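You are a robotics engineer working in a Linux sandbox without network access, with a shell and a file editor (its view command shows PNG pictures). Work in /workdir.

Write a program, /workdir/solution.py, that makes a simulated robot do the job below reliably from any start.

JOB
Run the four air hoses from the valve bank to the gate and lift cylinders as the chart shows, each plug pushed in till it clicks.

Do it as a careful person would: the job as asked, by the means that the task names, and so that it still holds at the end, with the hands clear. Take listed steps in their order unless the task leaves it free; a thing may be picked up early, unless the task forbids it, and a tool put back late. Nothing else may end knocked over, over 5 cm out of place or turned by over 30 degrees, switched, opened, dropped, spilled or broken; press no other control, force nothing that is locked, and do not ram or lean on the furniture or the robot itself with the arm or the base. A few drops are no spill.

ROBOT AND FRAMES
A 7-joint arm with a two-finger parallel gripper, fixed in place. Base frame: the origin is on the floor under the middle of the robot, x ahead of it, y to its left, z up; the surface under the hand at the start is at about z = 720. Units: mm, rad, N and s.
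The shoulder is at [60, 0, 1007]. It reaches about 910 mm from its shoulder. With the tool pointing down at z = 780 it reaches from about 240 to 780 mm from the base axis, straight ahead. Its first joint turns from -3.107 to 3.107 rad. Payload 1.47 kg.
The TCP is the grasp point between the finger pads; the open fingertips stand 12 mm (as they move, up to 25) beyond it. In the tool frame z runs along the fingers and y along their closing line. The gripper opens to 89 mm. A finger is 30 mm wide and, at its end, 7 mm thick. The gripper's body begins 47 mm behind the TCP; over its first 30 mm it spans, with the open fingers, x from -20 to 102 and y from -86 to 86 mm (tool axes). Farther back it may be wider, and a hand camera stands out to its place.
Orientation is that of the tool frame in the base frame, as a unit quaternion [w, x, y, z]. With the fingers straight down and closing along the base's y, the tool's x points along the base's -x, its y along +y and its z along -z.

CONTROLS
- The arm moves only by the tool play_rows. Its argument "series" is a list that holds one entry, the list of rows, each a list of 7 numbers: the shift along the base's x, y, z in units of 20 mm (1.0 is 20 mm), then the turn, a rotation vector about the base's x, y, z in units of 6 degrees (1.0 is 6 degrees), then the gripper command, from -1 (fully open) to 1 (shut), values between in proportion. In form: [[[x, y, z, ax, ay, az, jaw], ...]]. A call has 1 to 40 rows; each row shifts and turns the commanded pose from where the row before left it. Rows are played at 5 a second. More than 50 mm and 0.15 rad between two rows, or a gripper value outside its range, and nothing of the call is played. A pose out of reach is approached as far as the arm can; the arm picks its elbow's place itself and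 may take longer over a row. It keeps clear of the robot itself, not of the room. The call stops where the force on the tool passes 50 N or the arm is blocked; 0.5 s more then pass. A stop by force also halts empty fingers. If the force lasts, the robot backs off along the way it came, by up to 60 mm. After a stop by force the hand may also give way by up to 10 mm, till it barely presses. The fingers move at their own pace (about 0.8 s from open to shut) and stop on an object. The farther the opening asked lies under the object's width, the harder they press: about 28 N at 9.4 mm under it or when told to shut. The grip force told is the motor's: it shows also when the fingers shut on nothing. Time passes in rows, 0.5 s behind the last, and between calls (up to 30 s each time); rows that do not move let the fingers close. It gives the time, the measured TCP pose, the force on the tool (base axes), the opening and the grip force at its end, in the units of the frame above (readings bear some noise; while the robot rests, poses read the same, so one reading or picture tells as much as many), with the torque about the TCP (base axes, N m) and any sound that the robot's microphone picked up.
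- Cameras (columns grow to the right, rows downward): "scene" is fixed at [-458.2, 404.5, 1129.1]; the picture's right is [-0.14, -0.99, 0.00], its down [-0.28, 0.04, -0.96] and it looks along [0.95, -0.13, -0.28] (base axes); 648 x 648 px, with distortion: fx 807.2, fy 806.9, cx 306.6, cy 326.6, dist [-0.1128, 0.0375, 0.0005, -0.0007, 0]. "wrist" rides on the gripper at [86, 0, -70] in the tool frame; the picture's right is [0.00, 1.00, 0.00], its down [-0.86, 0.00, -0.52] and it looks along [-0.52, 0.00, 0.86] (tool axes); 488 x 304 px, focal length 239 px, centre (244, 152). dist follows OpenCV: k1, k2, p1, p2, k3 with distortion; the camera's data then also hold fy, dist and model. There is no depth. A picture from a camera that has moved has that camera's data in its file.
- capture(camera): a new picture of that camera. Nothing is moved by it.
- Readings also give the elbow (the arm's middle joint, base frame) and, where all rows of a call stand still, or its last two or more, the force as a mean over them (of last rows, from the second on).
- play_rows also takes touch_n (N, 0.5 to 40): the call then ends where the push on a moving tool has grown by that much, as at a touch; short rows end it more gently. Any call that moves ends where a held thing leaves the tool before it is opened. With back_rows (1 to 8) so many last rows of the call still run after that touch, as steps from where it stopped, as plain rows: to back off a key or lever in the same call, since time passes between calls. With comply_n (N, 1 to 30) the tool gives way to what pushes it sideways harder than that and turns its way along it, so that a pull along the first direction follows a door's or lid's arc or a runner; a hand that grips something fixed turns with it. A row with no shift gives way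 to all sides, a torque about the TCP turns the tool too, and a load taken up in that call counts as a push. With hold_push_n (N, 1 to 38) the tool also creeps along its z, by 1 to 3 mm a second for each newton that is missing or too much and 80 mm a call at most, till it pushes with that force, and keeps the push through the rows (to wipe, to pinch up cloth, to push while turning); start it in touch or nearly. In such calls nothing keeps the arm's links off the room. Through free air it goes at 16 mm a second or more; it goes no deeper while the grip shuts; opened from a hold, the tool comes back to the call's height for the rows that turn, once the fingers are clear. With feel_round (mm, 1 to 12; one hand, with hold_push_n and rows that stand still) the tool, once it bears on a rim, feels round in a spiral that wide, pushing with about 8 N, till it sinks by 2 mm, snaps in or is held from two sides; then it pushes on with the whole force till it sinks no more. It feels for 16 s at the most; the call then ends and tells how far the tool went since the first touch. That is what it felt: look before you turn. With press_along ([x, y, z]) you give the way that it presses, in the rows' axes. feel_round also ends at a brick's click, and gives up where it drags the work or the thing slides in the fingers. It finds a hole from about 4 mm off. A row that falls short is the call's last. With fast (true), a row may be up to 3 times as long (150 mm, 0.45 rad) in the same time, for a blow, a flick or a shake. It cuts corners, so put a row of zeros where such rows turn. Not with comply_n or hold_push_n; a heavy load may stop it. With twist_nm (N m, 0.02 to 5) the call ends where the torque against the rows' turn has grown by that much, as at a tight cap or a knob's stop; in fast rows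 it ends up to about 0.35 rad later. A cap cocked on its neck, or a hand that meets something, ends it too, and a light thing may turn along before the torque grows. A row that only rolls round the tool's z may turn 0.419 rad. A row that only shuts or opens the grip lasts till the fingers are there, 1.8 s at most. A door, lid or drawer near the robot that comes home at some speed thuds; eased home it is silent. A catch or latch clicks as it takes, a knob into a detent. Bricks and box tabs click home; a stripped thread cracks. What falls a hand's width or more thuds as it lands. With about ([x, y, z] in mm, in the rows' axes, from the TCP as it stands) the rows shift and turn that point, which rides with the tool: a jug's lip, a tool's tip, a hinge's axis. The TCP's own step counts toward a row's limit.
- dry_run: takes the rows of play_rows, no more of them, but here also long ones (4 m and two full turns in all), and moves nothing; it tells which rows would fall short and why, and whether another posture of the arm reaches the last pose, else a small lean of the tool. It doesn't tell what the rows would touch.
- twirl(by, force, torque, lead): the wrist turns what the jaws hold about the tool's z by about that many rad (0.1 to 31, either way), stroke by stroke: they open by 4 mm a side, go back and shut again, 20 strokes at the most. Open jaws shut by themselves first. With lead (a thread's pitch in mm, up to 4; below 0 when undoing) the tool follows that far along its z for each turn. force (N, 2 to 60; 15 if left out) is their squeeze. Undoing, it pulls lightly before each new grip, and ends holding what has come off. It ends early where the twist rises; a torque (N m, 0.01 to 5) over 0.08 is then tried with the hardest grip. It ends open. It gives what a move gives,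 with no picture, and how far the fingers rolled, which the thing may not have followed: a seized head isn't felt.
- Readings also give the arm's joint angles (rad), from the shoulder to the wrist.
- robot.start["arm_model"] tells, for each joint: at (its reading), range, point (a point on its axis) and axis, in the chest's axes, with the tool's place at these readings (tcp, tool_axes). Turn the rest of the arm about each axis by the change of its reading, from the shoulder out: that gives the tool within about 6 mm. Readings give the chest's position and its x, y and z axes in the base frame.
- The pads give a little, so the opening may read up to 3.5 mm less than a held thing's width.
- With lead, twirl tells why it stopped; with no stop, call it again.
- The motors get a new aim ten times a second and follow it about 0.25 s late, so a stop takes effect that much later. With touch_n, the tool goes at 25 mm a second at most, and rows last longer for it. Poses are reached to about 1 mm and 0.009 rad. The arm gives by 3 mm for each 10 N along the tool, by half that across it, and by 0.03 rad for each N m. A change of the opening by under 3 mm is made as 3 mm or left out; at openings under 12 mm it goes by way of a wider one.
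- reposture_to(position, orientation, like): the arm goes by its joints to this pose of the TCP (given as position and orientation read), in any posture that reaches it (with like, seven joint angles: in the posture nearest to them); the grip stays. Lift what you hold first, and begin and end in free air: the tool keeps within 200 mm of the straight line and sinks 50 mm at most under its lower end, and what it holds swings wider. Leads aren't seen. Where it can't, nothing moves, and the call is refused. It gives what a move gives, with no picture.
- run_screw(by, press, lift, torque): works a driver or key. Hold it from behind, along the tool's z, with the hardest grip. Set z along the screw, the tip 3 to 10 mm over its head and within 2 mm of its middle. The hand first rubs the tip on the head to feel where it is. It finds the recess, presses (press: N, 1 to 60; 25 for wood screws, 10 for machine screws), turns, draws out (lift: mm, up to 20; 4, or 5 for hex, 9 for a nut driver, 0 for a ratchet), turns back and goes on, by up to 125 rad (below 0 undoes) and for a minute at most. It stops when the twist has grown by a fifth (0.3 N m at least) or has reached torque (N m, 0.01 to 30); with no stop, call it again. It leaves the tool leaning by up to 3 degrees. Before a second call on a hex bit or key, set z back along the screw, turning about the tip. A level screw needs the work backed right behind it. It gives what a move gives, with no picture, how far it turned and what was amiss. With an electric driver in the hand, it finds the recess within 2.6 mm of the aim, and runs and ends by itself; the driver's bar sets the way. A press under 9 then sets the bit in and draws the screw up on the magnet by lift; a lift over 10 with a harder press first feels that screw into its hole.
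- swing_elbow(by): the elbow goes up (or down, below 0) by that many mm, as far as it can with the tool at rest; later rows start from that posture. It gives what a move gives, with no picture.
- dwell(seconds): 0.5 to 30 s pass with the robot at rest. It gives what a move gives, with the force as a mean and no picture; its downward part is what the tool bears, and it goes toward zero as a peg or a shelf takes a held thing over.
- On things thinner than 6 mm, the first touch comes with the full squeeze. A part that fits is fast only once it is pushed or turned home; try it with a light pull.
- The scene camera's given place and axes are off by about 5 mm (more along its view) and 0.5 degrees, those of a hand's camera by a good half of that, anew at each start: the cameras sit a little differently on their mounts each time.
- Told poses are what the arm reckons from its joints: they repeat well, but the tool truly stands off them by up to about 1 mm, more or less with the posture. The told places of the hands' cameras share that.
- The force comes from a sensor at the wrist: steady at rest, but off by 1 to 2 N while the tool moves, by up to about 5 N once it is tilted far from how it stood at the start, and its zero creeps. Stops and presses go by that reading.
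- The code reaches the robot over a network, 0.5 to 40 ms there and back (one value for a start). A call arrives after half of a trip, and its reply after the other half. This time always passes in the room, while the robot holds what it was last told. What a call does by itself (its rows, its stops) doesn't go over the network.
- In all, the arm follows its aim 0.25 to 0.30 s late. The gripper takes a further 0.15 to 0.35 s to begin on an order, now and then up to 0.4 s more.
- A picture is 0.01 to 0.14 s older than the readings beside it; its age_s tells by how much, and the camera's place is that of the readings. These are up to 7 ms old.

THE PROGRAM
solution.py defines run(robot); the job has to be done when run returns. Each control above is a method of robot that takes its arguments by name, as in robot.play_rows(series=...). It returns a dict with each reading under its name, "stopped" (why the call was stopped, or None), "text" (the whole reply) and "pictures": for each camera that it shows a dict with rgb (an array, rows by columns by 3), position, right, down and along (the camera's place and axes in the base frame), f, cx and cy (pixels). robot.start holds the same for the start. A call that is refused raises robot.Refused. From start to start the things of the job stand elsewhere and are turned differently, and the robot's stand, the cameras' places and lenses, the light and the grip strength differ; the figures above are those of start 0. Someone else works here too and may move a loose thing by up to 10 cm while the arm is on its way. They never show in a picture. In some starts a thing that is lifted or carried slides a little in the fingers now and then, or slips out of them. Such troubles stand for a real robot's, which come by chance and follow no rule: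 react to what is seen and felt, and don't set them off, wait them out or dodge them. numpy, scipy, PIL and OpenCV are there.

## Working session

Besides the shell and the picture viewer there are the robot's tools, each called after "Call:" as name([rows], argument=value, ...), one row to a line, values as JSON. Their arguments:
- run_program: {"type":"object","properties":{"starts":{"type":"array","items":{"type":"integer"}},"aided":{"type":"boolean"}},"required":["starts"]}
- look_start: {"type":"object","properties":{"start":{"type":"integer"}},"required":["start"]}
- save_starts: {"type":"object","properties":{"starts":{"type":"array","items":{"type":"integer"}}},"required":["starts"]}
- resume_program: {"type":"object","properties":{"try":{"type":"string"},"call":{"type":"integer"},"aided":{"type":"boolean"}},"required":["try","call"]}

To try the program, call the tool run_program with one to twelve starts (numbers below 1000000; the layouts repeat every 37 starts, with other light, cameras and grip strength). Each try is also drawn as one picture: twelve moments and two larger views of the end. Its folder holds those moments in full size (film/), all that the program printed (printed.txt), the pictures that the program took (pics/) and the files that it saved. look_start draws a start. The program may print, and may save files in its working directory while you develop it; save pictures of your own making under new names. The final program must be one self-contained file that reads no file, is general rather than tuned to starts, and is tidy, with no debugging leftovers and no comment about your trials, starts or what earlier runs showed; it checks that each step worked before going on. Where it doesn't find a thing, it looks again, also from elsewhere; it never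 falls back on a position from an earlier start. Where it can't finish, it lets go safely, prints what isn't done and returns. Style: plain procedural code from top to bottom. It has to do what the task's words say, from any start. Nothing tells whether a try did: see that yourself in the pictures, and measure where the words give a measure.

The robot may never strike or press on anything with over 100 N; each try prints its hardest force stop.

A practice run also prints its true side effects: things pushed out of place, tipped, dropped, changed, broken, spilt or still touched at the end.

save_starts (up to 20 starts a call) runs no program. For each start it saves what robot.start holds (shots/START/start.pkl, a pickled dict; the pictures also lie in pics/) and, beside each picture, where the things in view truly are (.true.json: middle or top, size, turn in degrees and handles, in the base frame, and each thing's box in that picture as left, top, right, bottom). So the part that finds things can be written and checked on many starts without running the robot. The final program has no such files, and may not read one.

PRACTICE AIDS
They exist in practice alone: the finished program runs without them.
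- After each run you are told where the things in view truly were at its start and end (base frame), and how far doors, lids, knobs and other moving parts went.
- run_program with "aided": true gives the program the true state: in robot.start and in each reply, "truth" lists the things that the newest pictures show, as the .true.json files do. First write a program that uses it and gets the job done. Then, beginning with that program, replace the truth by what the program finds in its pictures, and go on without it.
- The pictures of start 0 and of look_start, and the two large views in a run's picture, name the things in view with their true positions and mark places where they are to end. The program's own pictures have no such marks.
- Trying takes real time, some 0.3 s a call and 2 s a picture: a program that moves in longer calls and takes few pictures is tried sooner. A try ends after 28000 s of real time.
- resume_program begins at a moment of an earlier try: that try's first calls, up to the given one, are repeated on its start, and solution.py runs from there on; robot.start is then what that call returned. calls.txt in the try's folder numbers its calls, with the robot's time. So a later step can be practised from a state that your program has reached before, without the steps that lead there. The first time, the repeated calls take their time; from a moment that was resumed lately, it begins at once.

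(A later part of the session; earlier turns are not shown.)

```bash
cd /workdir && sed -n 1,420p solution.py
```

```text
"""Runs the four air hoses from the valve bank to the gate and lift cylinders.

The program finds the row of fixtures and calibrates the hand camera on it. Then, plug by
plug, it looks, picks, pushes the plug in till it clicks and measures that it sits home.

Row frame: the origin lies on the bench under the middle of the valve bank's front face;
u runs along the row towards the lift cylinder, n into the ports and z up. Units: mm, rad, N.
"""
import itertools

import cv2
import numpy as np
from scipy import ndimage
from scipy.optimize import least_squares
from scipy.sparse.csgraph import connected_components
from scipy.spatial import cKDTree
from scipy.spatial.transform import Rotation

# The chart: each hose with its valve port and its cylinder port.
CHART = {
    "red": ("valve 1", "gate B"),
    "blue": ("valve 2", "lift B"),
    "yellow": ("valve 3", "gate A"),
    "green": ("valve 4", "lift A"),
}

# The fixtures, in the row frame.
BENCH_Z = 720.0
PORT_Z = 42.0
PORT_U = {
    "gate A": -290.0, "gate B": -200.0,
    "valve 1": -69.0, "valve 2": -23.0, "valve 3": 23.0, "valve 4": 69.0,
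    "lift A": 200.0, "lift B": 290.0,
}
BUTTONS = np.array([[u, 18.3, 101.5] for u in (-69.0, -23.0, 23.0, 69.0)])
BODIES = np.array([  # from u, to u, from n, to n, top
    [-125, 125, -11, 61, 4], [-97, 97, 0, 50, 70], [-84, 84, 6, 46, 102],
    [156, 334, -12, 62, 4], [184, 216, 0, 50, 70], [216, 274, 2, 48, 66], [274, 306, 0, 50, 70], [306, 364, 12, 38, 55],
    [-334, -156, -12, 62, 4], [-216, -184, 0, 50, 70], [-274, -216, 2, 48, 66], [-306, -274, 0, 50, 70],
    [-364, -306, 12, 38, 55],
], float)

# The hoses. A plug's centre is the middle of its coloured sleeve; its axis points to its tip.
HUES = {"red": (0.92, 0.06), "blue": (-0.38, 0.68), "yellow": (0.13, -1.0), "green": (-0.70, -0.38)}
HOSE_RADIUS = 3.0
HOSE_LENGTH = 502.0
PLUG_RADIUS = 8.0
PLUG_NOSE = 32.0
SEATED_DEPTH = 18.3
HOME_TOLERANCE = 3.5
FRONT_LANE = -95.0
REAR_LANE = 160.0

# Where (u, n) a hose's left plug waits while its right plug is put in: about a hose's length from that port.
WAITING_PLACE = {"red": (-490.0, -80.0), "blue": (-207.0, -66.0), "yellow": (-474.0, -60.0), "green": (-345.0, -85.0)}

# The robot.
SHOULDER = np.array([60.0, 0.0, 1007.0])
CAMERA_IN_TOOL = np.array([86.0, 0.0, -70.0])
UPPER_ARM = 298.0
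FOREARM = 351.0
MAST_BEARING = 1.72
FULL_OPENING = 89.0
PICK_OPENING = 22.0
EMPTY_WIDTH = 2.5
FINGERTIP = 24.5
DEEPEST, FIRM, SHALLOWEST = 7.0, 2.8, 1.3  # how far the fingertips reach past a plug's axis
UP = np.array([0.0, 0.0, 1.0])

MOST_STEPS = 60

# What the program has learned in this run.
state = {}


class Trouble(Exception):
    """A step did not work."""


# ---------------------------------------------------------------- frames and cameras

def wrap(angle):
    return (angle + np.pi) % (2 * np.pi) - np.pi


def unit(vector):
    return vector / np.linalg.norm(vector, axis=-1, keepdims=True)


def heading(vector):
    return np.arctan2(vector[1], vector[0])


def level(angle):
    return np.array([np.cos(angle), np.sin(angle), 0.0])


def turn_matrix(rotation_vector):
    return Rotation.from_rotvec(rotation_vector).as_matrix()


def turn_vector(matrix):
    return Rotation.from_matrix(matrix).as_rotvec()


def tool_axes(yaw, lean=0.0, roll=0.0):
    """Fingers down and the camera towards yaw; lean lifts the camera, roll lifts a finger."""
    x = level(yaw)
    upright = np.column_stack([x, np.cross(-UP, x), -UP])
    return upright @ turn_matrix([0.0, lean, 0.0]) @ turn_matrix([roll, 0.0, 0.0])


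def row_to_base(points, row=None):
    x, y, inward = state["row"] if row is None else row
    axes = np.array([level(inward - np.pi / 2), level(inward), UP])
    return np.asarray(points, float) @ axes + [x, y, BENCH_Z]


def base_to_row(points):
    x, y, inward = state["row"]
    axes = np.array([level(inward - np.pi / 2), level(inward), UP])
    return (np.asarray(points, float) - [x, y, BENCH_Z]) @ axes.T


def remounted(camera, mount):
    """The camera's data, corrected by a shift and a turn in its own axes."""
    axes = np.column_stack([camera["right"], camera["down"], camera["along"]])
    right, down, along = (axes @ turn_matrix(mount[3:])).T
    return dict(camera, position=camera["position"] + axes @ mount[:3], right=right, down=down, along=along)


def project(camera, points):
    offset = np.asarray(points, float) - camera["position"]
    depth = np.maximum(offset @ camera["along"], 1e-3)
    x = offset @ camera["right"] / depth
    y = offset @ camera["down"] / depth
    return np.stack([x * camera["f"] + camera["cx"], y * camera["f"] + camera["cy"]], -1)


def pixel_rays(camera, pixels):
    pixels = np.asarray(pixels, float).reshape(-1, 2)
    if "dist" in camera:
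        lens = np.array([[camera["f"], 0, camera["cx"]], [0, camera["fy"], camera["cy"]], [0, 0, 1.0]])
        flat = cv2.undistortPoints(pixels[:, None], lens, np.asarray(camera["dist"], float))[:, 0]
    else:
        flat = (pixels - [camera["cx"], camera["cy"]]) / camera["f"]
    return unit(flat[:, :1] * camera["right"] + flat[:, 1:] * camera["down"] + camera["along"])


def pixels_at_height(camera, pixels, z):
    rays = pixel_rays(camera, pixels)
    reach = (z - camera["position"][2]) / np.minimum(rays[:, 2], -1e-3)
    return camera["position"] + rays * reach[:, None]


def sample(image, pixels):
    """The image's values at pixel places of any shape; zero outside the picture."""
    places = [pixels[..., 1], pixels[..., 0]]
    return ndimage.map_coordinates(image, places, order=1, output=float)


def in_clear_view(pixels, margin=6):
    """Whether hand-camera pixels lie in the picture and beside the open fingers."""
    column, row = pixels[..., 0], pixels[..., 1]
    inside = (column > margin) & (column < 487 - margin) & (row > margin) & (row < 303 - margin)
    aside = np.abs(column - 244)
    finger = (row > 187 - margin) & (aside > 82 - margin + np.maximum(row - 240, 0) * 0.6)
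    finger &= aside < 128 + margin + (row - 187) * 0.95
    return inside & ~finger


# ---------------------------------------------------------------- moving the arm

def note_reading(reply):
    w, x, y, z = reply["orientation"]
    state["position"] = np.array(reply["position"], float)
    state["axes"] = Rotation.from_quat([x, y, z, w]).as_matrix()
    state["reading"] = reply
    return reply


def jaw_command(opening):
    return float(np.clip(1 - 2 * opening / FULL_OPENING, -1, 1))


def make_row(shift=(0, 0, 0), turn=(0, 0, 0)):
    return [*(float(v) / 20 for v in shift), *(float(np.degrees(v)) / 6 for v in turn), state["jaw"]]


def play(robot, rows, **options):
    """Plays any number of rows, up to the first call that is stopped."""
    for first in range(0, len(rows), 40):
        reply = note_reading(robot.play_rows(series=[rows[first:first + 40]], **options))
        if reply["stopped"]:
            break
    return reply


def set_opening(robot, opening):
    state["jaw"] = jaw_command(opening)
    return play(robot, [make_row()] * 3)


def bearing(position):
    return heading(position - SHOULDER)


def feasible_yaw(position, yaw):
    """The nearest yaw that the wrist's stop allows at that place."""
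    return bearing(position) - np.clip(wrap(bearing(position) - yaw), -2.98, 2.98)


def reach_margin(position, axes):
    """About how far the pose is from stretching the arm, folding it, or leaning it back onto the mast."""
    flange = position - 247.0 * axes[:, 2] - SHOULDER
    wrist = flange - 76.0 * unit(flange - (flange @ axes[:, 2]) * axes[:, 2])
    distance = np.linalg.norm(wrist)
    fold = np.arccos(np.clip((UPPER_ARM ** 2 + distance ** 2 - FOREARM ** 2) / (2 * UPPER_ARM * distance), -1, 1))
    lean = np.arctan2(wrist @ level(bearing(position)), wrist[2]) - fold
    return min(638.0 - distance, distance - 135.0, 200.0 * (lean + 0.35))


def within_reach(pivot, position, axes, margin=15.0):
    """The pose, tilted about the pivot towards or away from the shoulder no more than the reach asks."""
    hinge = np.cross(level(bearing(pivot)), UP)
    best = None
    for tilt in sorted(np.arange(-45, 73) * 0.02, key=abs):
        turn = turn_matrix(hinge * tilt)
        pose = pivot + turn @ (position - pivot), turn @ axes
        if best is None or reach_margin(*pose) > reach_margin(*best):
            best = pose
        if reach_margin(*best) > margin:
            break
    return best


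def yaw_and_tilt(axes):
    """Splits the tool's axes into a yaw with the fingers down and a tilt about a level axis."""
    hinge = np.cross(-UP, axes[:, 2])
    angle = np.arctan2(np.linalg.norm(hinge), -axes[2, 2])
    tilt = hinge / max(np.linalg.norm(hinge), 1e-9) * angle
    return heading((turn_matrix(-tilt) @ axes)[:, 0]), tilt


def rows_through(poses, step):
    """Rows from the present pose through the given ones; the wrist never turns across its stop."""
    position, axes = state["position"], state["axes"]
    yaw, tilt = yaw_and_tilt(axes)
    wrist = state["reading"]["joint angles"][6]
    yaw = bearing(position) - wrist - wrap(bearing(position) - yaw - wrist)
    rows = []
    for goal, goal_axes in poses:
        goal_yaw, goal_tilt = yaw_and_tilt(goal_axes)
        goal_yaw = bearing(goal) - wrap(bearing(goal) - goal_yaw)
        if abs(wrap(goal_yaw - yaw)) < 0.2:
            goal_yaw = yaw + wrap(goal_yaw - yaw)
        turning = np.hypot(goal_yaw - yaw, 1.2 * np.linalg.norm(goal_tilt - tilt))
        count = int(max(1, np.ceil(np.linalg.norm(goal - position) / step), np.ceil(turning / 0.13)))
        start = position
        berth = min(np.hypot(*(start - SHOULDER)[:2]), np.hypot(*(goal - SHOULDER)[:2]), 380.0)
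        for share in np.arange(1, count + 1) / count:
            point = start + share * (goal - start)
            point = point + level(bearing(point)) * max(0.0, berth - np.hypot(*(point - SHOULDER)[:2]))
            now = turn_matrix(tilt + share * (goal_tilt - tilt)) @ tool_axes(yaw + share * (goal_yaw - yaw))
            rows.append(make_row(point - position, turn_vector(now @ axes.T)))
            position, axes = point, now
        yaw, tilt = goal_yaw, goal_tilt
    return rows


def move_through(robot, poses, step=36.0, **options):
    """Moves through the poses; raises Trouble if the tool does not get to the last."""
    goal, goal_axes = poses[-1]
    reply = play(robot, rows_through(poses, step), **options)
    missing = np.linalg.norm(state["position"] - goal)
    askew = np.linalg.norm(turn_vector(state["axes"] @ goal_axes.T))
    if missing > 6 or askew > 0.06:
        raise Trouble(f"the hand fell {missing:.0f} mm short ({reply['stopped'] or 'out of reach'})")
    return reply


def move_to(robot, position, axes=None, **options):
    return move_through(robot, [(position, state["axes"] if axes is None else axes)], **options)


def settle_at(robot, position, axes, tolerance=0.45):
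    """Moves to a pose and takes out what is left of the servo's error."""
    for _ in range(4):
        move_to(robot, position, axes)
        if np.linalg.norm(state["position"] - position) < tolerance:
            break


def rise_to(robot, height):
    if state["position"][2] < BENCH_Z + height - 2:
        play(robot, rows_through([(np.array([*state["position"][:2], BENCH_Z + height]), state["axes"])], 30.0))


def posture_suits(position):
    """Whether the elbow is up, or, for a place near the robot's mast, swung away from the mast."""
    joints = state["reading"]["joint angles"]
    low, high = (0.25, 1.6) if bearing(position) > MAST_BEARING - 0.35 else (-0.8, 0.9)
    return low < joints[2] < high and joints[1] > -0.9


def reset_posture(robot, position, axes):
    """Goes to a free place above the bench and takes a posture there that suits the given pose."""
    angle = min(bearing(position), MAST_BEARING - 0.2)
    way = SHOULDER * [1, 1, 0] + 520.0 * level(angle) + (BENCH_Z + 250.0) * UP
    yaw = feasible_yaw(way, yaw_and_tilt(axes)[0])
    play(robot, rows_through([(way, tool_axes(yaw))], 36.0))
    rise_to(robot, 200.0)
    swivel = 0.7 if bearing(position) > MAST_BEARING - 0.35 else 0.0
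    like = [angle - 0.75 * swivel, 0.3, swivel, 1.6, -0.2 * swivel, 1.3, wrap(angle - yaw)]
    x, y, z, w = Rotation.from_matrix(tool_axes(yaw)).as_quat()
    try:
        note_reading(robot.reposture_to(position=[float(v) for v in way], orientation=[float(v) for v in (w, x, y, z)],
                                        like=[float(v) for v in like]))
    except robot.Refused as refusal:
        print(f"The posture stays as it is: {refusal}")


def travel_to(robot, position, axes):
    """Takes the empty hand to a pose above the fixtures, or as near to it as it gets."""
    rise_to(robot, 130.0)
    for attempt in range(2):
        if attempt or not posture_suits(position):
            reset_posture(robot, position, axes)
        poses = [(position, axes)]
        if position[2] < BENCH_Z + 125.0:
            poses.insert(0, (np.array([*position[:2], BENCH_Z + 140.0]), axes))
        play(robot, rows_through(poses, 36.0))
        if np.linalg.norm(state["position"] - position) < 25:
            break


def hand_outline(opening):
    """Points on the outside of the fingers, the gripper and its camera, in the tool frame."""
    points = [(x, y, -56.0) for x in range(35, 110, 10) for y in (-18, 0, 18)]
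    for z in np.arange(FINGERTIP, -80, -3.75):
        wide = opening / 2 + np.interp(-z, [-18, -17, 12, 22, 32, 42], [7, 13.5, 13.5, 23, 35, 51])
        deep = np.interp(-z, [40, 47, 55], [15, 22, 32])
        points += [(x * deep, y * wide, z) for x in (-1, 0, 1) for y in (-1, -0.5, 0, 0.5, 1)]
    return np.array(points)


def fixture_distance(points):
    """How near the nearest of the points comes to a fixture."""
    u, n, z = base_to_row(points).T[..., None]
    left, right, front, back, top = BODIES.T
    gaps = np.maximum([np.maximum(left - u, u - right), np.maximum(front - n, n - back), z - top], 0)
    return np.linalg.norm(gaps, axis=0).min()


def hand_clearance(position, axes, opening=PICK_OPENING):
    return fixture_distance(position + hand_outline(opening) @ axes.T)


def take_picture(robot):
    raw = robot.capture(camera="wrist")["pictures"]["wrist"]
    return remounted(raw, state["mount"])


def look_at(robot, target, distance, axes, slant):
    """A picture with the target at that distance from the camera, slant off the fingers' direction."""
    sight = np.array([-np.sin(slant), 0.0, np.cos(slant)])
    position, axes = within_reach(target, target - axes @ (CAMERA_IN_TOOL + distance * sight), axes)
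    while "row" in state and hand_clearance(position, axes, FULL_OPENING) < 12:
        position = position + 5 * UP
    travel_to(robot, position, axes)
    return take_picture(robot)


def look_down_on(robot, target, height, yaw, lean=0.25):
    return look_at(robot, target, height, tool_axes(yaw, lean), lean)


# ---------------------------------------------------------------- finding the fixtures

def orange_spots(rgb):
    """Pixel places of small orange spots on a dark ground: the buttons of the valves."""
    image = cv2.GaussianBlur(rgb.astype(np.float32), (0, 0), 0.7)
    red, green, blue = cv2.split(image)
    glow = red - blue
    peaks = (glow == ndimage.maximum_filter(glow, 7)) & (glow > 14) & (red > 1.12 * green) & (green > blue)
    ground = np.percentile(red, 70)
    circle = np.column_stack([np.cos(np.arange(12) * np.pi / 6), np.sin(np.arange(12) * np.pi / 6)])
    spots = []
    for row, column in np.argwhere(peaks):
        for radius in (3.5, 5.5, 8.0):
            ring = np.array([column, row]) + radius * circle
            if sample(glow, ring).max() < 0.55 * glow[row, column] and np.median(sample(red, ring)) < 0.5 * ground:
                spots.append((column, row))
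                break
    return np.array(spots, float).reshape(-1, 2)


def row_from_buttons(camera):
    """The row's place (x, y, inward heading) from four buttons in line, or None."""
    spots = orange_spots(camera["rgb"])
    if len(spots) < 4:
        return None
    points = pixels_at_height(camera, spots, BENCH_Z + BUTTONS[0, 2])
    tree = cKDTree(points)
    span = BUTTONS[-1, 0] - BUTTONS[0, 0]
    best, found = 9.0, None
    for first, last in itertools.combinations(points, 2):
        stretch = abs(np.linalg.norm(last - first) - span)
        gaps, _ = tree.query([first + (last - first) / 3, last - (last - first) / 3])
        error = gaps.max() + 0.3 * stretch
        middle = (first + last) / 2
        if error < best and np.hypot(*middle[:2]) < 1000:
            inward = unit(np.cross(UP, last - first))
            inward *= np.sign(inward @ middle)
            origin = middle - inward * BUTTONS[0, 1]
            best, found = error, np.array([origin[0], origin[1], heading(inward)])
    return found


def find_row(robot):
```

```bash
cd /workdir && sed -n 420,900p solution.py
```

```text
def find_row(robot):
    """Finds the valve bank roughly: in the first pictures, else by looking round."""
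    found = [row_from_buttons(camera) for camera in robot.start["pictures"].values()]
    found = [row for row in found if row is not None]
    first = bearing(state["position"])
    guesses = [row_to_base(BUTTONS.mean(0), row) for row in found]
    for radius in (480.0, 600.0):
        for swing in (0.0, -0.6, 0.6, -1.2, 1.2):
            angle = np.clip(first + swing, -1.1, 1.6)
            guesses.append(SHOULDER + radius * level(angle) + UP * (BENCH_Z + BUTTONS[0, 2] - SHOULDER[2]))
    for guess in guesses:
        camera = look_at(robot, guess, 300.0, tool_axes(bearing(guess), 0.3), 0.35)
        row = row_from_buttons(camera)
        if row is not None:
            state["row"] = row
            return camera
    raise Trouble("the valve bank was not found")


def find_disc(camera, centre, normal, kind, search):
    """Pixel place of a port (dark) or button (orange) near where it is expected, or None."""
    sight = camera["position"] - centre
    if unit(sight) @ normal < 0.33 or np.linalg.norm(sight) > 380 or not in_clear_view(project(camera, centre), 10):
        return None
    first = level(state["row"][2] - np.pi / 2)
    second = np.cross(normal, first)
    b, a = np.mgrid[-16:16.1:0.25, -16:16.1:0.25]
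    pixels = project(camera, centre + a[..., None] * first + b[..., None] * second)
    rgb = camera["rgb"].astype(float)
    if kind == "button":
        patch = sample(rgb[..., 0] - rgb[..., 2], pixels)
    else:
        patch = -60 * np.log(sample(rgb[..., 1] + rgb[..., 2], pixels) + 30)
    blob = ndimage.gaussian_filter(patch, 7) - ndimage.gaussian_filter(patch, 14)
    peak = np.unravel_index(np.where(np.hypot(a, b) < search, blob, -np.inf).argmax(), blob.shape)
    spot = np.array([a[peak], b[peak]])
    for _ in range(3):
        radius = np.hypot(a - spot[0], b - spot[1])
        ground, core = np.median(patch[(radius > 5.5) & (radius < 7)]), np.median(patch[radius < 1.5])
        if core - ground < 8:
            return None
        weight = np.clip(2 * (patch - ground) / (core - ground) - 0.5, 0, 1) * (radius < 5.5)
        spot = np.array([np.average(a, weights=weight), np.average(b, weights=weight)])
    if not 4.5 < np.sqrt(weight.sum() / np.pi) / 2 < 9.5:
        return None
    return project(camera, centre + spot[0] * first + spot[1] * second)


def landmarks(row, shifts):
    """Ports, then buttons, in the base frame; shifts moves each cylinder along u and n."""
    ports = np.array([[u, 0.0, PORT_Z] for u in PORT_U.values()])
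    ports[:2, :2] += shifts[:2]
    ports[-2:, :2] += shifts[2:]
    return row_to_base(np.vstack([ports, BUTTONS]), row)


def fit_fixtures(cameras):
    """Fits the row's place and the camera's mount to the ports and buttons in the pictures."""
    values = np.concatenate([state["row"], np.zeros(10)])
    spread = np.array([3.0] * 4 + [2.5] * 3 + [0.006] * 3)
    for search, trusted in ((9.0, "button"), (7.0, "both"), (4.0, "both")):
        points = landmarks(values[:3], values[3:7])
        seen = []
        for index, camera in enumerate(cameras):
            for k, point in enumerate(points):
                kind, normal = ("port", -level(values[2])) if k < len(PORT_U) else ("button", UP)
                if trusted in (kind, "both"):
                    pixel = find_disc(remounted(camera, values[7:]), point, normal, kind, search)
                    if pixel is not None:
                        seen.append((index, k, pixel))
        if len(seen) < 4:
            return False

        def misfit(trial):
            places = landmarks(trial[:3], trial[3:7])
            fixed = [remounted(camera, trial[7:]) for camera in cameras]
            errors = [project(fixed[index], places[k]) - pixel for index, k, pixel in seen]
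            return np.concatenate([np.ravel(errors) / 0.6, trial[3:] / spread])

        fit = least_squares(misfit, values, loss="soft_l1", x_scale=np.concatenate([[2, 2, 0.01], spread]))
        values = fit.x
        state["row"] = values[:3]
    good = np.hypot(*fit.fun[:2 * len(seen)].reshape(-1, 2).T) < 2.5
    confirmed = {k for (_, k, _), ok in zip(seen, good) if ok}
    state["mount"] = values[7:]
    state["ports"] = dict(zip(PORT_U, landmarks(values[:3], values[3:7])))
    return all(confirmed & group for group in ({0, 1}, {2, 3, 4, 5}, {6, 7}))


def look_at_ports(robot, u, aside=0.0):
    """A picture of the front face at u, from the robot's side."""
    target = row_to_base([u, 0.0, PORT_Z])
    facing = state["row"][2] + np.pi + aside
    wrist = np.clip(wrap(bearing(target) - facing), -2.55, 2.55)
    return look_at(robot, target, 205.0, tool_axes(bearing(target) - wrist, -0.25), 0.47)


def survey_fixtures(robot):
    """Finds the ports to about a millimetre, and how the hand camera sits on its mount."""
    cameras = [find_row(robot)]
    buttons = row_to_base(BUTTONS.mean(0))
    for wrist in (-1.3, 0.6):
        cameras.append(look_at(robot, buttons, 185.0, tool_axes(bearing(buttons) - wrist), 0.5))
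        closer = row_from_buttons(cameras[-1])
        state["row"] = state["row"] if closer is None else closer
    for aside in (0.0, 0.45, -0.45):
        cameras += [look_at_ports(robot, u, aside) for u in (245.0, 0.0, -245.0)]
        if fit_fixtures(cameras):
            return
        state["mount"] = np.zeros(6)
    raise Trouble("the ports were not found")


# ---------------------------------------------------------------- finding plugs and hoses

def tints(rgb):
    logs = np.log(cv2.GaussianBlur(rgb.astype(np.float32), (0, 0), 0.5) + 10)
    return np.stack([logs[..., 0] - logs[..., 1], logs[..., 2] - logs[..., 1]], -1)


def learn_bench_tint(cameras):
    """The bench's colour in this light; the hoses' colours are taken relative to it."""
    u, n = np.mgrid[-450:451:10, -170:171:10]
    points = row_to_base(np.stack([u, n, 0 * u], -1)[np.abs(n - 25) > 75])
    values = []
    for camera in cameras:
        pixels = project(camera, points)
        column, row = pixels[in_clear_view(pixels)].round().astype(int).T
        values.append(tints(camera["rgb"])[row, column])
    state["bench tint"] = np.median(np.vstack(values), axis=0)


def colour_share(camera, colour):
    """For each pixel, from 0 to 1, how much of it has that hose's colour."""
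    if colour not in camera:
        tint = tints(camera["rgb"]) - state["bench tint"]
        hue = np.array(HUES[colour])
        along = tint @ hue / (hue @ hue)
        across = np.abs(tint @ [hue[1], -hue[0]]) / (hue @ hue)
        lit = np.clip((camera["rgb"].max(-1) - 18.0) / 14, 0, 1)
        strength = along - np.maximum(2 * across - 0.45, 0)
        fullest = np.clip(ndimage.maximum_filter(ndimage.gaussian_filter(strength * lit, 1.5), 21), 0.55, 1)
        camera[colour] = np.clip(2 * strength / fullest - 0.5, 0, 1) * lit
    return camera[colour]


def bench_grid(middle, half, step):
    x, y = np.mgrid[-half:half + step:step, -half:half + step:step]
    return np.stack([middle[0] + x, middle[1] + y, np.full(x.shape, middle[2])], -1)


def open_view(camera):
    """The pixels that show neither the fingers nor the fixtures."""
    if "open view" not in camera:
        row, column = np.indices(camera["rgb"].shape[:2])
        view = in_clear_view(np.stack([column, row], -1), 0).astype(np.uint8)
        for left, right, front, back, top in BODIES[BODIES[:, 4] > 10]:
            corners = row_to_base(list(itertools.product((left, right), (front, back), (0, top))))
            if ((corners - camera["position"]) @ camera["along"]).min() > 5:
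                cv2.fillConvexPoly(view, cv2.convexHull(project(camera, corners).round().astype(np.int32)), 0)
        camera["open view"] = view
    return camera["open view"]


def seen_on(camera, points, colour):
    """The colour's share at points in the room; zero where the hand camera doesn't see them."""
    pixels = project(camera, points)
    return sample(colour_share(camera, colour), pixels) * sample(open_view(camera), pixels)


def hose_points(cameras, middle, half, step):
    """For each colour, the places on the bench that its hose covers, each in the steepest view."""
    grid = bench_grid([*middle[:2], BENCH_Z + HOSE_RADIUS + 1], half, step).reshape(-1, 3)
    u, n, _ = base_to_row(grid).T
    grid = grid[(n > -260) & (n < 250) & (np.abs(u) < 650)]
    slants = [np.hypot(*(grid - camera["position"])[:, :2].T) / (camera["position"][2] - BENCH_Z)
              + 10 * (sample(open_view(camera), project(camera, grid)) < 0.99) for camera in cameras]
    best = np.argmin(slants, axis=0), np.arange(len(grid))
    return {colour: grid[np.array([seen_on(camera, grid, colour) for camera in cameras])[best] > 0.5]
            for colour in CHART}


def pieces_near(colour, other, plugs):
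    """In how many pieces a hose is seen where it comes near another."""
    points = state["hoses"][colour]
    points = points[cKDTree(state["hoses"][other]).query(points)[0] < 18]
    for plug in plugs:
        points = points[np.linalg.norm(points - plug["centre"], axis=1) > 17]
    if len(points) == 0:
        return 0
    tree = cKDTree(points)
    _, labels = connected_components(tree.sparse_distance_matrix(tree, 3.0))
    return int(np.sum(np.bincount(labels) > 8))


def lies_under_another(colour, plugs):
    """Whether another loose hose crosses over this one, and so cuts it in two in the pictures."""
    return any(pieces_near(colour, other, plugs) > max(1, pieces_near(other, colour, plugs))
               for other in CHART if other != colour and open_ports(other))


def runs_through_chart(colour, ends):
    """Whether the hose goes out of sight between its two plugs, far behind the row where the chart stands."""
    left, right = sorted(base_to_row(ends), key=lambda end: end[0])
    points = base_to_row(state["hoses"][colour])
    points = np.vstack([left, right, points[(points[:, 0] > left[0]) & (points[:, 0] < right[0])]])
    u, n, _ = points[np.argsort(points[:, 0])].T
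    return bool(np.any((np.diff(u) > 70) & (np.minimum(n[:-1], n[1:]) > REAR_LANE + 30)))


def plugs_in_picture(camera, colour):
    """Plugs of that colour that lie on the bench: a coloured sleeve with the hose on one side."""
    grid = bench_grid([*camera["position"][:2], BENCH_Z + PLUG_RADIUS], 1.3 * (camera["position"][2] - BENCH_Z), 2.0)
    disc = np.hypot(*np.mgrid[-3:4, -3:4]) < 3.3
    core = ndimage.gaussian_filter(cv2.filter2D(seen_on(camera, grid, colour), -1, disc / disc.sum()), 1.0)
    angles = np.arange(0, 2 * np.pi, np.pi / 36)
    forward = np.array([level(angle) for angle in angles])[:, None]
    sideways = np.cross(UP, forward)
    plugs = []
    for peak in np.argwhere((core == ndimage.maximum_filter(core, 9)) & (core > 0.62)):
        window = tuple(slice(max(index - 5, 0), index + 6) for index in peak)
        centre = grid[window][core[window] > 0.9 * core[tuple(peak)]].mean(0)

        def cover(xs, ys):
            x, y = (values.reshape(-1, 1) for values in np.meshgrid(xs, ys))
            return seen_on(camera, centre + x * forward + y * sideways, colour).mean(1)

        surround = cover([-6, 0, 6], [-16, 16]) + cover([18, 24], [-4, 0, 4])
        across = np.arange(-12, 13, 3)
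        narrows = cover([-14, -18, -22, -26], across) < 0.6 * cover([-4, 0, 4], across)
        stub = cover([-23, -26, -29], [-1, 1])
        score = cover([-8, -4, 0, 4, 8], [-5, 0, 5]) + stub - surround
        best = score.argmax()
        u, n, _ = base_to_row(centre)
        if score[best] > 0.85 and surround[best] < 0.4 and narrows[best] and -280 < n < 285 and abs(u) < 650:
            sight = centre - camera["position"]
            plugs.append(dict(colour=colour, centre=centre, axis=forward[best, 0],
                              quality=score[best] - np.hypot(*sight[:2]) / -sight[2]))
    return plugs


def seated_centre(port):
    return state["ports"][port] - SEATED_DEPTH * level(state["row"][2])


def loose_plugs(cameras):
    """The plugs in the pictures, each once, without those that sit in their ports."""
    found = []
    for camera, colour in itertools.product(cameras, CHART):
        seated = [pixels_at_height(camera, project(camera, seated_centre(port)), BENCH_Z + PLUG_RADIUS)[0]
                  for port in CHART[colour] if port in state["done"]]
        found += [plug for plug in plugs_in_picture(camera, colour)
                  if all(np.linalg.norm(plug["centre"] - place) > 16 for place in seated)]
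    plugs = []
    for plug in sorted(found, key=lambda plug: -plug["quality"]):
        same = [other for other in plugs if other["colour"] == plug["colour"]]
        if len(same) < len(open_ports(plug["colour"])) and plug["quality"] > 0.6:
            if all(np.linalg.norm(other["centre"] - plug["centre"]) > 30 for other in same):
                plugs.append(plug)
    return plugs


def open_ports(colour):
    """The ports that this hose has still to go into, from left to right."""
    return sorted(set(CHART[colour]) - state["done"], key=PORT_U.get)


def cylinder_cover(camera, pixels, centre, axis, span, radii):
    """How much of each pixel a piece of the plug covers."""
    side = unit(np.cross(axis, camera["position"] - centre))
    angles = np.arange(16)[:, None] * np.pi / 8
    rim = np.cos(angles) * side + np.sin(angles) * np.cross(axis, side)
    points = project(camera, np.vstack([centre + x * axis + radius * rim for x, radius in zip(span, radii)]))
    hull = points[cv2.convexHull(points.astype(np.float32), returnPoints=False)[:, 0]]
    edges = np.roll(hull, -1, 0) - hull
    normals = unit(np.column_stack([edges[:, 1], -edges[:, 0]]))
    outside = (pixels @ normals.T - (hull * normals).sum(1)).max(1)
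    return 0.5 - 0.5 * np.tanh(outside / 0.9)


def drawn_plug(camera, pixels, centre, axis):
    """The share of the hose's colour that a plug in that pose gives the pixels."""
    sleeve = cylinder_cover(camera, pixels, centre, axis, (-10, 10), (PLUG_RADIUS, PLUG_RADIUS))
    stub = cylinder_cover(camera, pixels, centre, axis, (-24, -18), (HOSE_RADIUS, HOSE_RADIUS))
    tail = cylinder_cover(camera, pixels, centre, axis, (-18, -10), (3.5, 5.0))
    ahead = (camera["position"] - centre) @ axis
    if ahead < -10:
        return np.maximum(sleeve * (1 - tail), stub)
    collar = cylinder_cover(camera, pixels, centre, axis, (10, 18), (PLUG_RADIUS, PLUG_RADIUS))
    return np.maximum(sleeve * (1 - collar * (ahead > 10)), stub * (1 - tail))


def fit_plug(cameras, plug, freedom):
    """Fits a plug's pose to pictures. freedom: how far it may well be off in x, y, z, yaw and pitch."""
    colour, start = plug["colour"], plug["centre"]
    views = []
    for camera in cameras:
        scale = camera["f"] / ((start - camera["position"]) @ camera["along"])
        middle = project(camera, start - 4 * plug["axis"])
        offsets = np.stack(np.mgrid[-60:61, -60:61], -1).reshape(-1, 2)
        pixels = middle.round() + offsets[np.hypot(*offsets.T) < 27 * scale]
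        pixels = pixels[in_clear_view(pixels, 1)]
        views.append((camera, pixels, sample(colour_share(camera, colour), pixels)))

    def pose(values):
        pitch = np.arcsin(plug["axis"][2]) + values[4]
        return start + values[:3], np.cos(pitch) * level(heading(plug["axis"]) + values[3]) + np.sin(pitch) * UP

    def misfit(values):
        errors = [drawn_plug(camera, pixels, *pose(values)) - seen for camera, pixels, seen in views]
        return np.concatenate(errors + [0.7 * values / freedom])

    values = least_squares(misfit, np.zeros(5), x_scale=[1, 1, 1, 0.05, 0.05], max_nfev=40).x
    centre, axis = pose(values)
    drawn = [drawn_plug(camera, pixels, centre, axis) for camera, pixels, _ in views]
    match = min((shape @ seen) / max(shape @ shape, 1.0) for shape, (_, _, seen) in zip(drawn, views))
    return dict(plug, centre=centre, axis=axis, match=match)


# ---------------------------------------------------------------- picking things up

def count_under_fingers(points, position, yaw, inner, margin):
    """How many of the points lie where the fingers come down, or between them beyond inner."""
    x, y, _ = np.abs((points - position) @ tool_axes(yaw)).T
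    return int(np.sum((x < 15 + margin) & (y > inner) & (y < PICK_OPENING / 2 + 7 + margin)))


def plan_grasp(plug, clutter):
    """The best way to take the plug, or None. Where hoses lie close by, the fingertips stay above them."""
    centre, pitch = plug["centre"], np.arcsin(plug["axis"][2])
    yaw = feasible_yaw(centre, heading(plug["axis"]))
    clutter = clutter[np.linalg.norm(clutter - centre, axis=1) < 60]
    grasps = []
    for lean, roll, shift in itertools.product((np.clip(pitch, -0.35, 0.35), 0.1, 0.3), 0.06 * np.arange(-5, 6),
                                               (0.0, -4.0, -8.0, 4.0, -14.0, 12.0)):
        axes = tool_axes(yaw, lean, roll)
        corner = (PICK_OPENING / 2 + 7) * abs(axes[2, 1]) + 15 * abs(axes[2, 0])
        room = centre[2] - BENCH_Z - 0.7 - corner
        depth = min(DEEPEST, room / -axes[2, 2])
        middle = centre + (shift - 2.0) * axes[:, 0]
        if count_under_fingers(clutter, middle, yaw, PLUG_RADIUS + 3, 0.5) > 2:
            depth = min(depth, max(room - 2 * HOSE_RADIUS, SHALLOWEST))
        position = middle + (depth - FINGERTIP) * axes[:, 2]
        margin = reach_margin(position, axes)
        cost = (DEEPEST - depth + 0.04 * shift ** 2 + 15 * abs(pitch - lean) + 3 * abs(roll)
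                + 0.12 * max(30 - margin, 0))
        if depth >= SHALLOWEST and margin > 4:
            grasps.append(dict(position=position, axes=axes, cost=cost))
    grasps.sort(key=lambda grasp: grasp["cost"])
    return next((grasp for grasp in grasps if hand_clearance(grasp["position"], grasp["axes"]) > 2), None)


def all_points(points_by_colour, plugs=()):
    """The hoses' points together with points on the metal noses of the plugs."""
    noses = [plug["centre"] + x * plug["axis"] + y * np.cross(UP, plug["axis"])
             for plug in plugs for x in range(10, 33, 3) for y in ((-7, 0, 7) if x < 19 else (-3, 3))]
    return np.vstack([*points_by_colour.values(), np.reshape(noses, (-1, 3))])


def look_closely(robot, plug):
    """Measures a plug from aside and from above; returns it with the clutter round it."""
    centre = plug["centre"]
    yaw = feasible_yaw(centre, heading(plug["axis"]))
    side = level(yaw + np.pi / 2)
    nearer = np.hypot(*(centre - SHOULDER)[:2]) > 560 or base_to_row(centre)[1] > 25
    side *= np.sign(side @ (SHOULDER - centre) if nearer else side @ level(state["row"][2]))
    sights = [centre + np.arange(20, 120, 8)[:, None] * (UP + 0.45 * way + 0.4 * level(yaw)) for way in (side, -side)]
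    if fixture_distance(sights[0]) < min(12.0, fixture_distance(sights[1])):
        side = -side
    cameras = [look_at(robot, centre, 235.0, turn_matrix(0.42 * np.cross(UP, side)) @ tool_axes(yaw), 0.37),
               look_at(robot, centre, 215.0, tool_axes(yaw, 0.25), 0.3)]
    near = [other for other in plugs_in_picture(cameras[-1], plug["colour"])
            if np.linalg.norm(other["centre"] - centre) < 45]
    if not near:
        raise Trouble(f"the {plug['colour']} plug is not where it was seen")
    plug = min(near, key=lambda other: np.linalg.norm(other["centre"] - centre))
    plug = fit_plug(cameras, highest_match(cameras, plug), [8, 8, 8, 0.3, 0.2])
    if plug["centre"][2] < BENCH_Z + PLUG_RADIUS + 1.8:
        plug.update(centre=np.array([*plug["centre"][:2], BENCH_Z + PLUG_RADIUS]), axis=level(heading(plug["axis"])))
        plug = fit_plug(cameras, plug, [8, 8, 1e-3, 0.3, 1e-5])
    if plug["match"] < 0.6:
        raise Trouble(f"the {plug['colour']} plug is not seen well")
    return plug, clutter_round(cameras[-1], plug)


def highest_match(cameras, plug):
    """The plug, moved along the last camera's sight to the height at which the first agrees."""
    pixel = project(cameras[-1], plug["centre"])
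    places = np.vstack([pixels_at_height(cameras[-1], pixel, BENCH_Z + z) for z in np.arange(PLUG_RADIUS, 70, 2)])
    patch = bench_grid(np.zeros(3), 6.0, 3.0).reshape(-1, 3)
    shares = sample(colour_share(cameras[0], plug["colour"]), project(cameras[0], places[:, None] + patch)).mean(1)
    return dict(plug, centre=places[np.argmax(shares > 0.9 * shares.max() - 1e-6)])


def clutter_round(camera, plug):
    """Points of hoses and other plugs round this plug."""
    points = hose_points([camera], plug["centre"], 60.0, 1.5)
    own = points[plug["colour"]]
    sleeve = cylinder_cover(camera, project(camera, own), plug["centre"], plug["axis"], (-13, 13), (11, 11))
    points[plug["colour"]] = own[sleeve < 0.5]
    others = [other for colour in CHART for other in plugs_in_picture(camera, colour)
              if np.linalg.norm(other["centre"] - plug["centre"]) > 12 and other["colour"] != plug["colour"]]
    return all_points(points, others)


def hover(robot, position, axes):
    """Brings the half-open fingers to just above a grasp."""
    state["jaw"] = jaw_command(PICK_OPENING)
    rise = max(BENCH_Z + 125.0 - position[2], 60.0)
    travel_to(robot, position - rise * axes[:, 2], axes)
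    if lower_to(robot, position - 26 * axes[:, 2], axes, 5.0) > 6:
        raise Trouble("something is in the way of the hand")
    settle_at(robot, position - 26 * axes[:, 2], axes, 0.7)


def lower_to(robot, position, axes, step=3.0):
    """Goes the last bit to a pose slowly; stops at a touch. Returns how much of the way is left."""
    for _ in range(4):
        reply = play(robot, rows_through([(position, axes)], step), touch_n=5)
        left = np.linalg.norm(state["position"] - position)
        if left < 5 or "force" in str(reply["stopped"]):
            break
    return left


def close_fingers(robot):
    state["jaw"] = 1.0
    return play(robot, [make_row()] * 4)["width"]


def holds_plug():
    return abs(state["reading"]["width"] - 2 * PLUG_RADIUS) < 1.2


def take_plug(robot, plug, grasp):
    """Comes down on the plug, makes sure that it still lies there, and grips it."""
    position, axes = grasp["position"], grasp["axes"]
    hover(robot, position, axes)
    camera = take_picture(robot)
    now = fit_plug([camera], plug, [4, 4, 1e-3, 0.15, 1e-5])
    shift = now["centre"] - plug["centre"]
    if now["match"] < 0.45 or np.linalg.norm(shift) > 8:
        raise Trouble(f"the {plug['colour']} plug has moved")
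    lower_to(robot, position + shift, axes)
    if (now["centre"] - state["position"]) @ state["axes"][:, 2] > FINGERTIP + 0.8:
        raise Trouble(f"something is in the way of the {plug['colour']} plug")
    close_fingers(robot)
    grip = (now["centre"] - state["position"]) @ state["axes"]
    state["held"] = plug["colour"]
    state["grip"] = np.array([grip[0], 0.0, grip[2]])
    state["grip pitch"] = np.arcsin(-now["axis"] @ state["axes"][:, 2])
    if not holds_plug():
        raise Trouble(f"the grip on the {plug['colour']} plug is not clean")


def grip_is_fit():
    """Whether the plug is held well enough to be pushed home; a second plug takes a deeper grip."""
    ahead, _, down = state["grip"]
    deep = FINGERTIP - down > (FIRM if len(open_ports(state["held"])) == 1 else 0.5)
    return deep and -4 < ahead < 12 and abs(state["grip pitch"]) < 0.3


def plan_pinch(points, others, ends):
    """Where a hose lies straight and clear, as near to one of the ends as may be: tool position and yaw."""
    distance = [min((np.linalg.norm(point - end) for end in ends), default=0.0) for point in points]
    for index in np.argsort(distance)[::3]:
        piece = points[np.linalg.norm(points - points[index], axis=1) < 22]
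        spot = piece.mean(0)
        spread, directions = np.linalg.eigh((piece - spot).T @ (piece - spot) / len(piece))
        yaw = heading(directions[:, 2] * np.sign(directions[:, 2] @ level(bearing(spot))))
        position = np.array([*spot[:2], BENCH_Z + FINGERTIP + 0.5])
        if (spread[2] > 110 and spread[1] < 7 and base_to_row(spot)[1] > -185
                and reach_margin(position, tool_axes(yaw)) > 4 and hand_clearance(position, tool_axes(yaw)) > 2
                and count_under_fingers(others, position, yaw, -1.0, 1.5) == 0):
            return position, yaw
    raise Trouble("the hose lies clear nowhere")


def take_hose(robot, colour, ends):
    """Pinches a hose on the bench, after a close look at the place."""
    position, yaw = plan_pinch(state["hoses"][colour], other_hoses(colour), ends)
```

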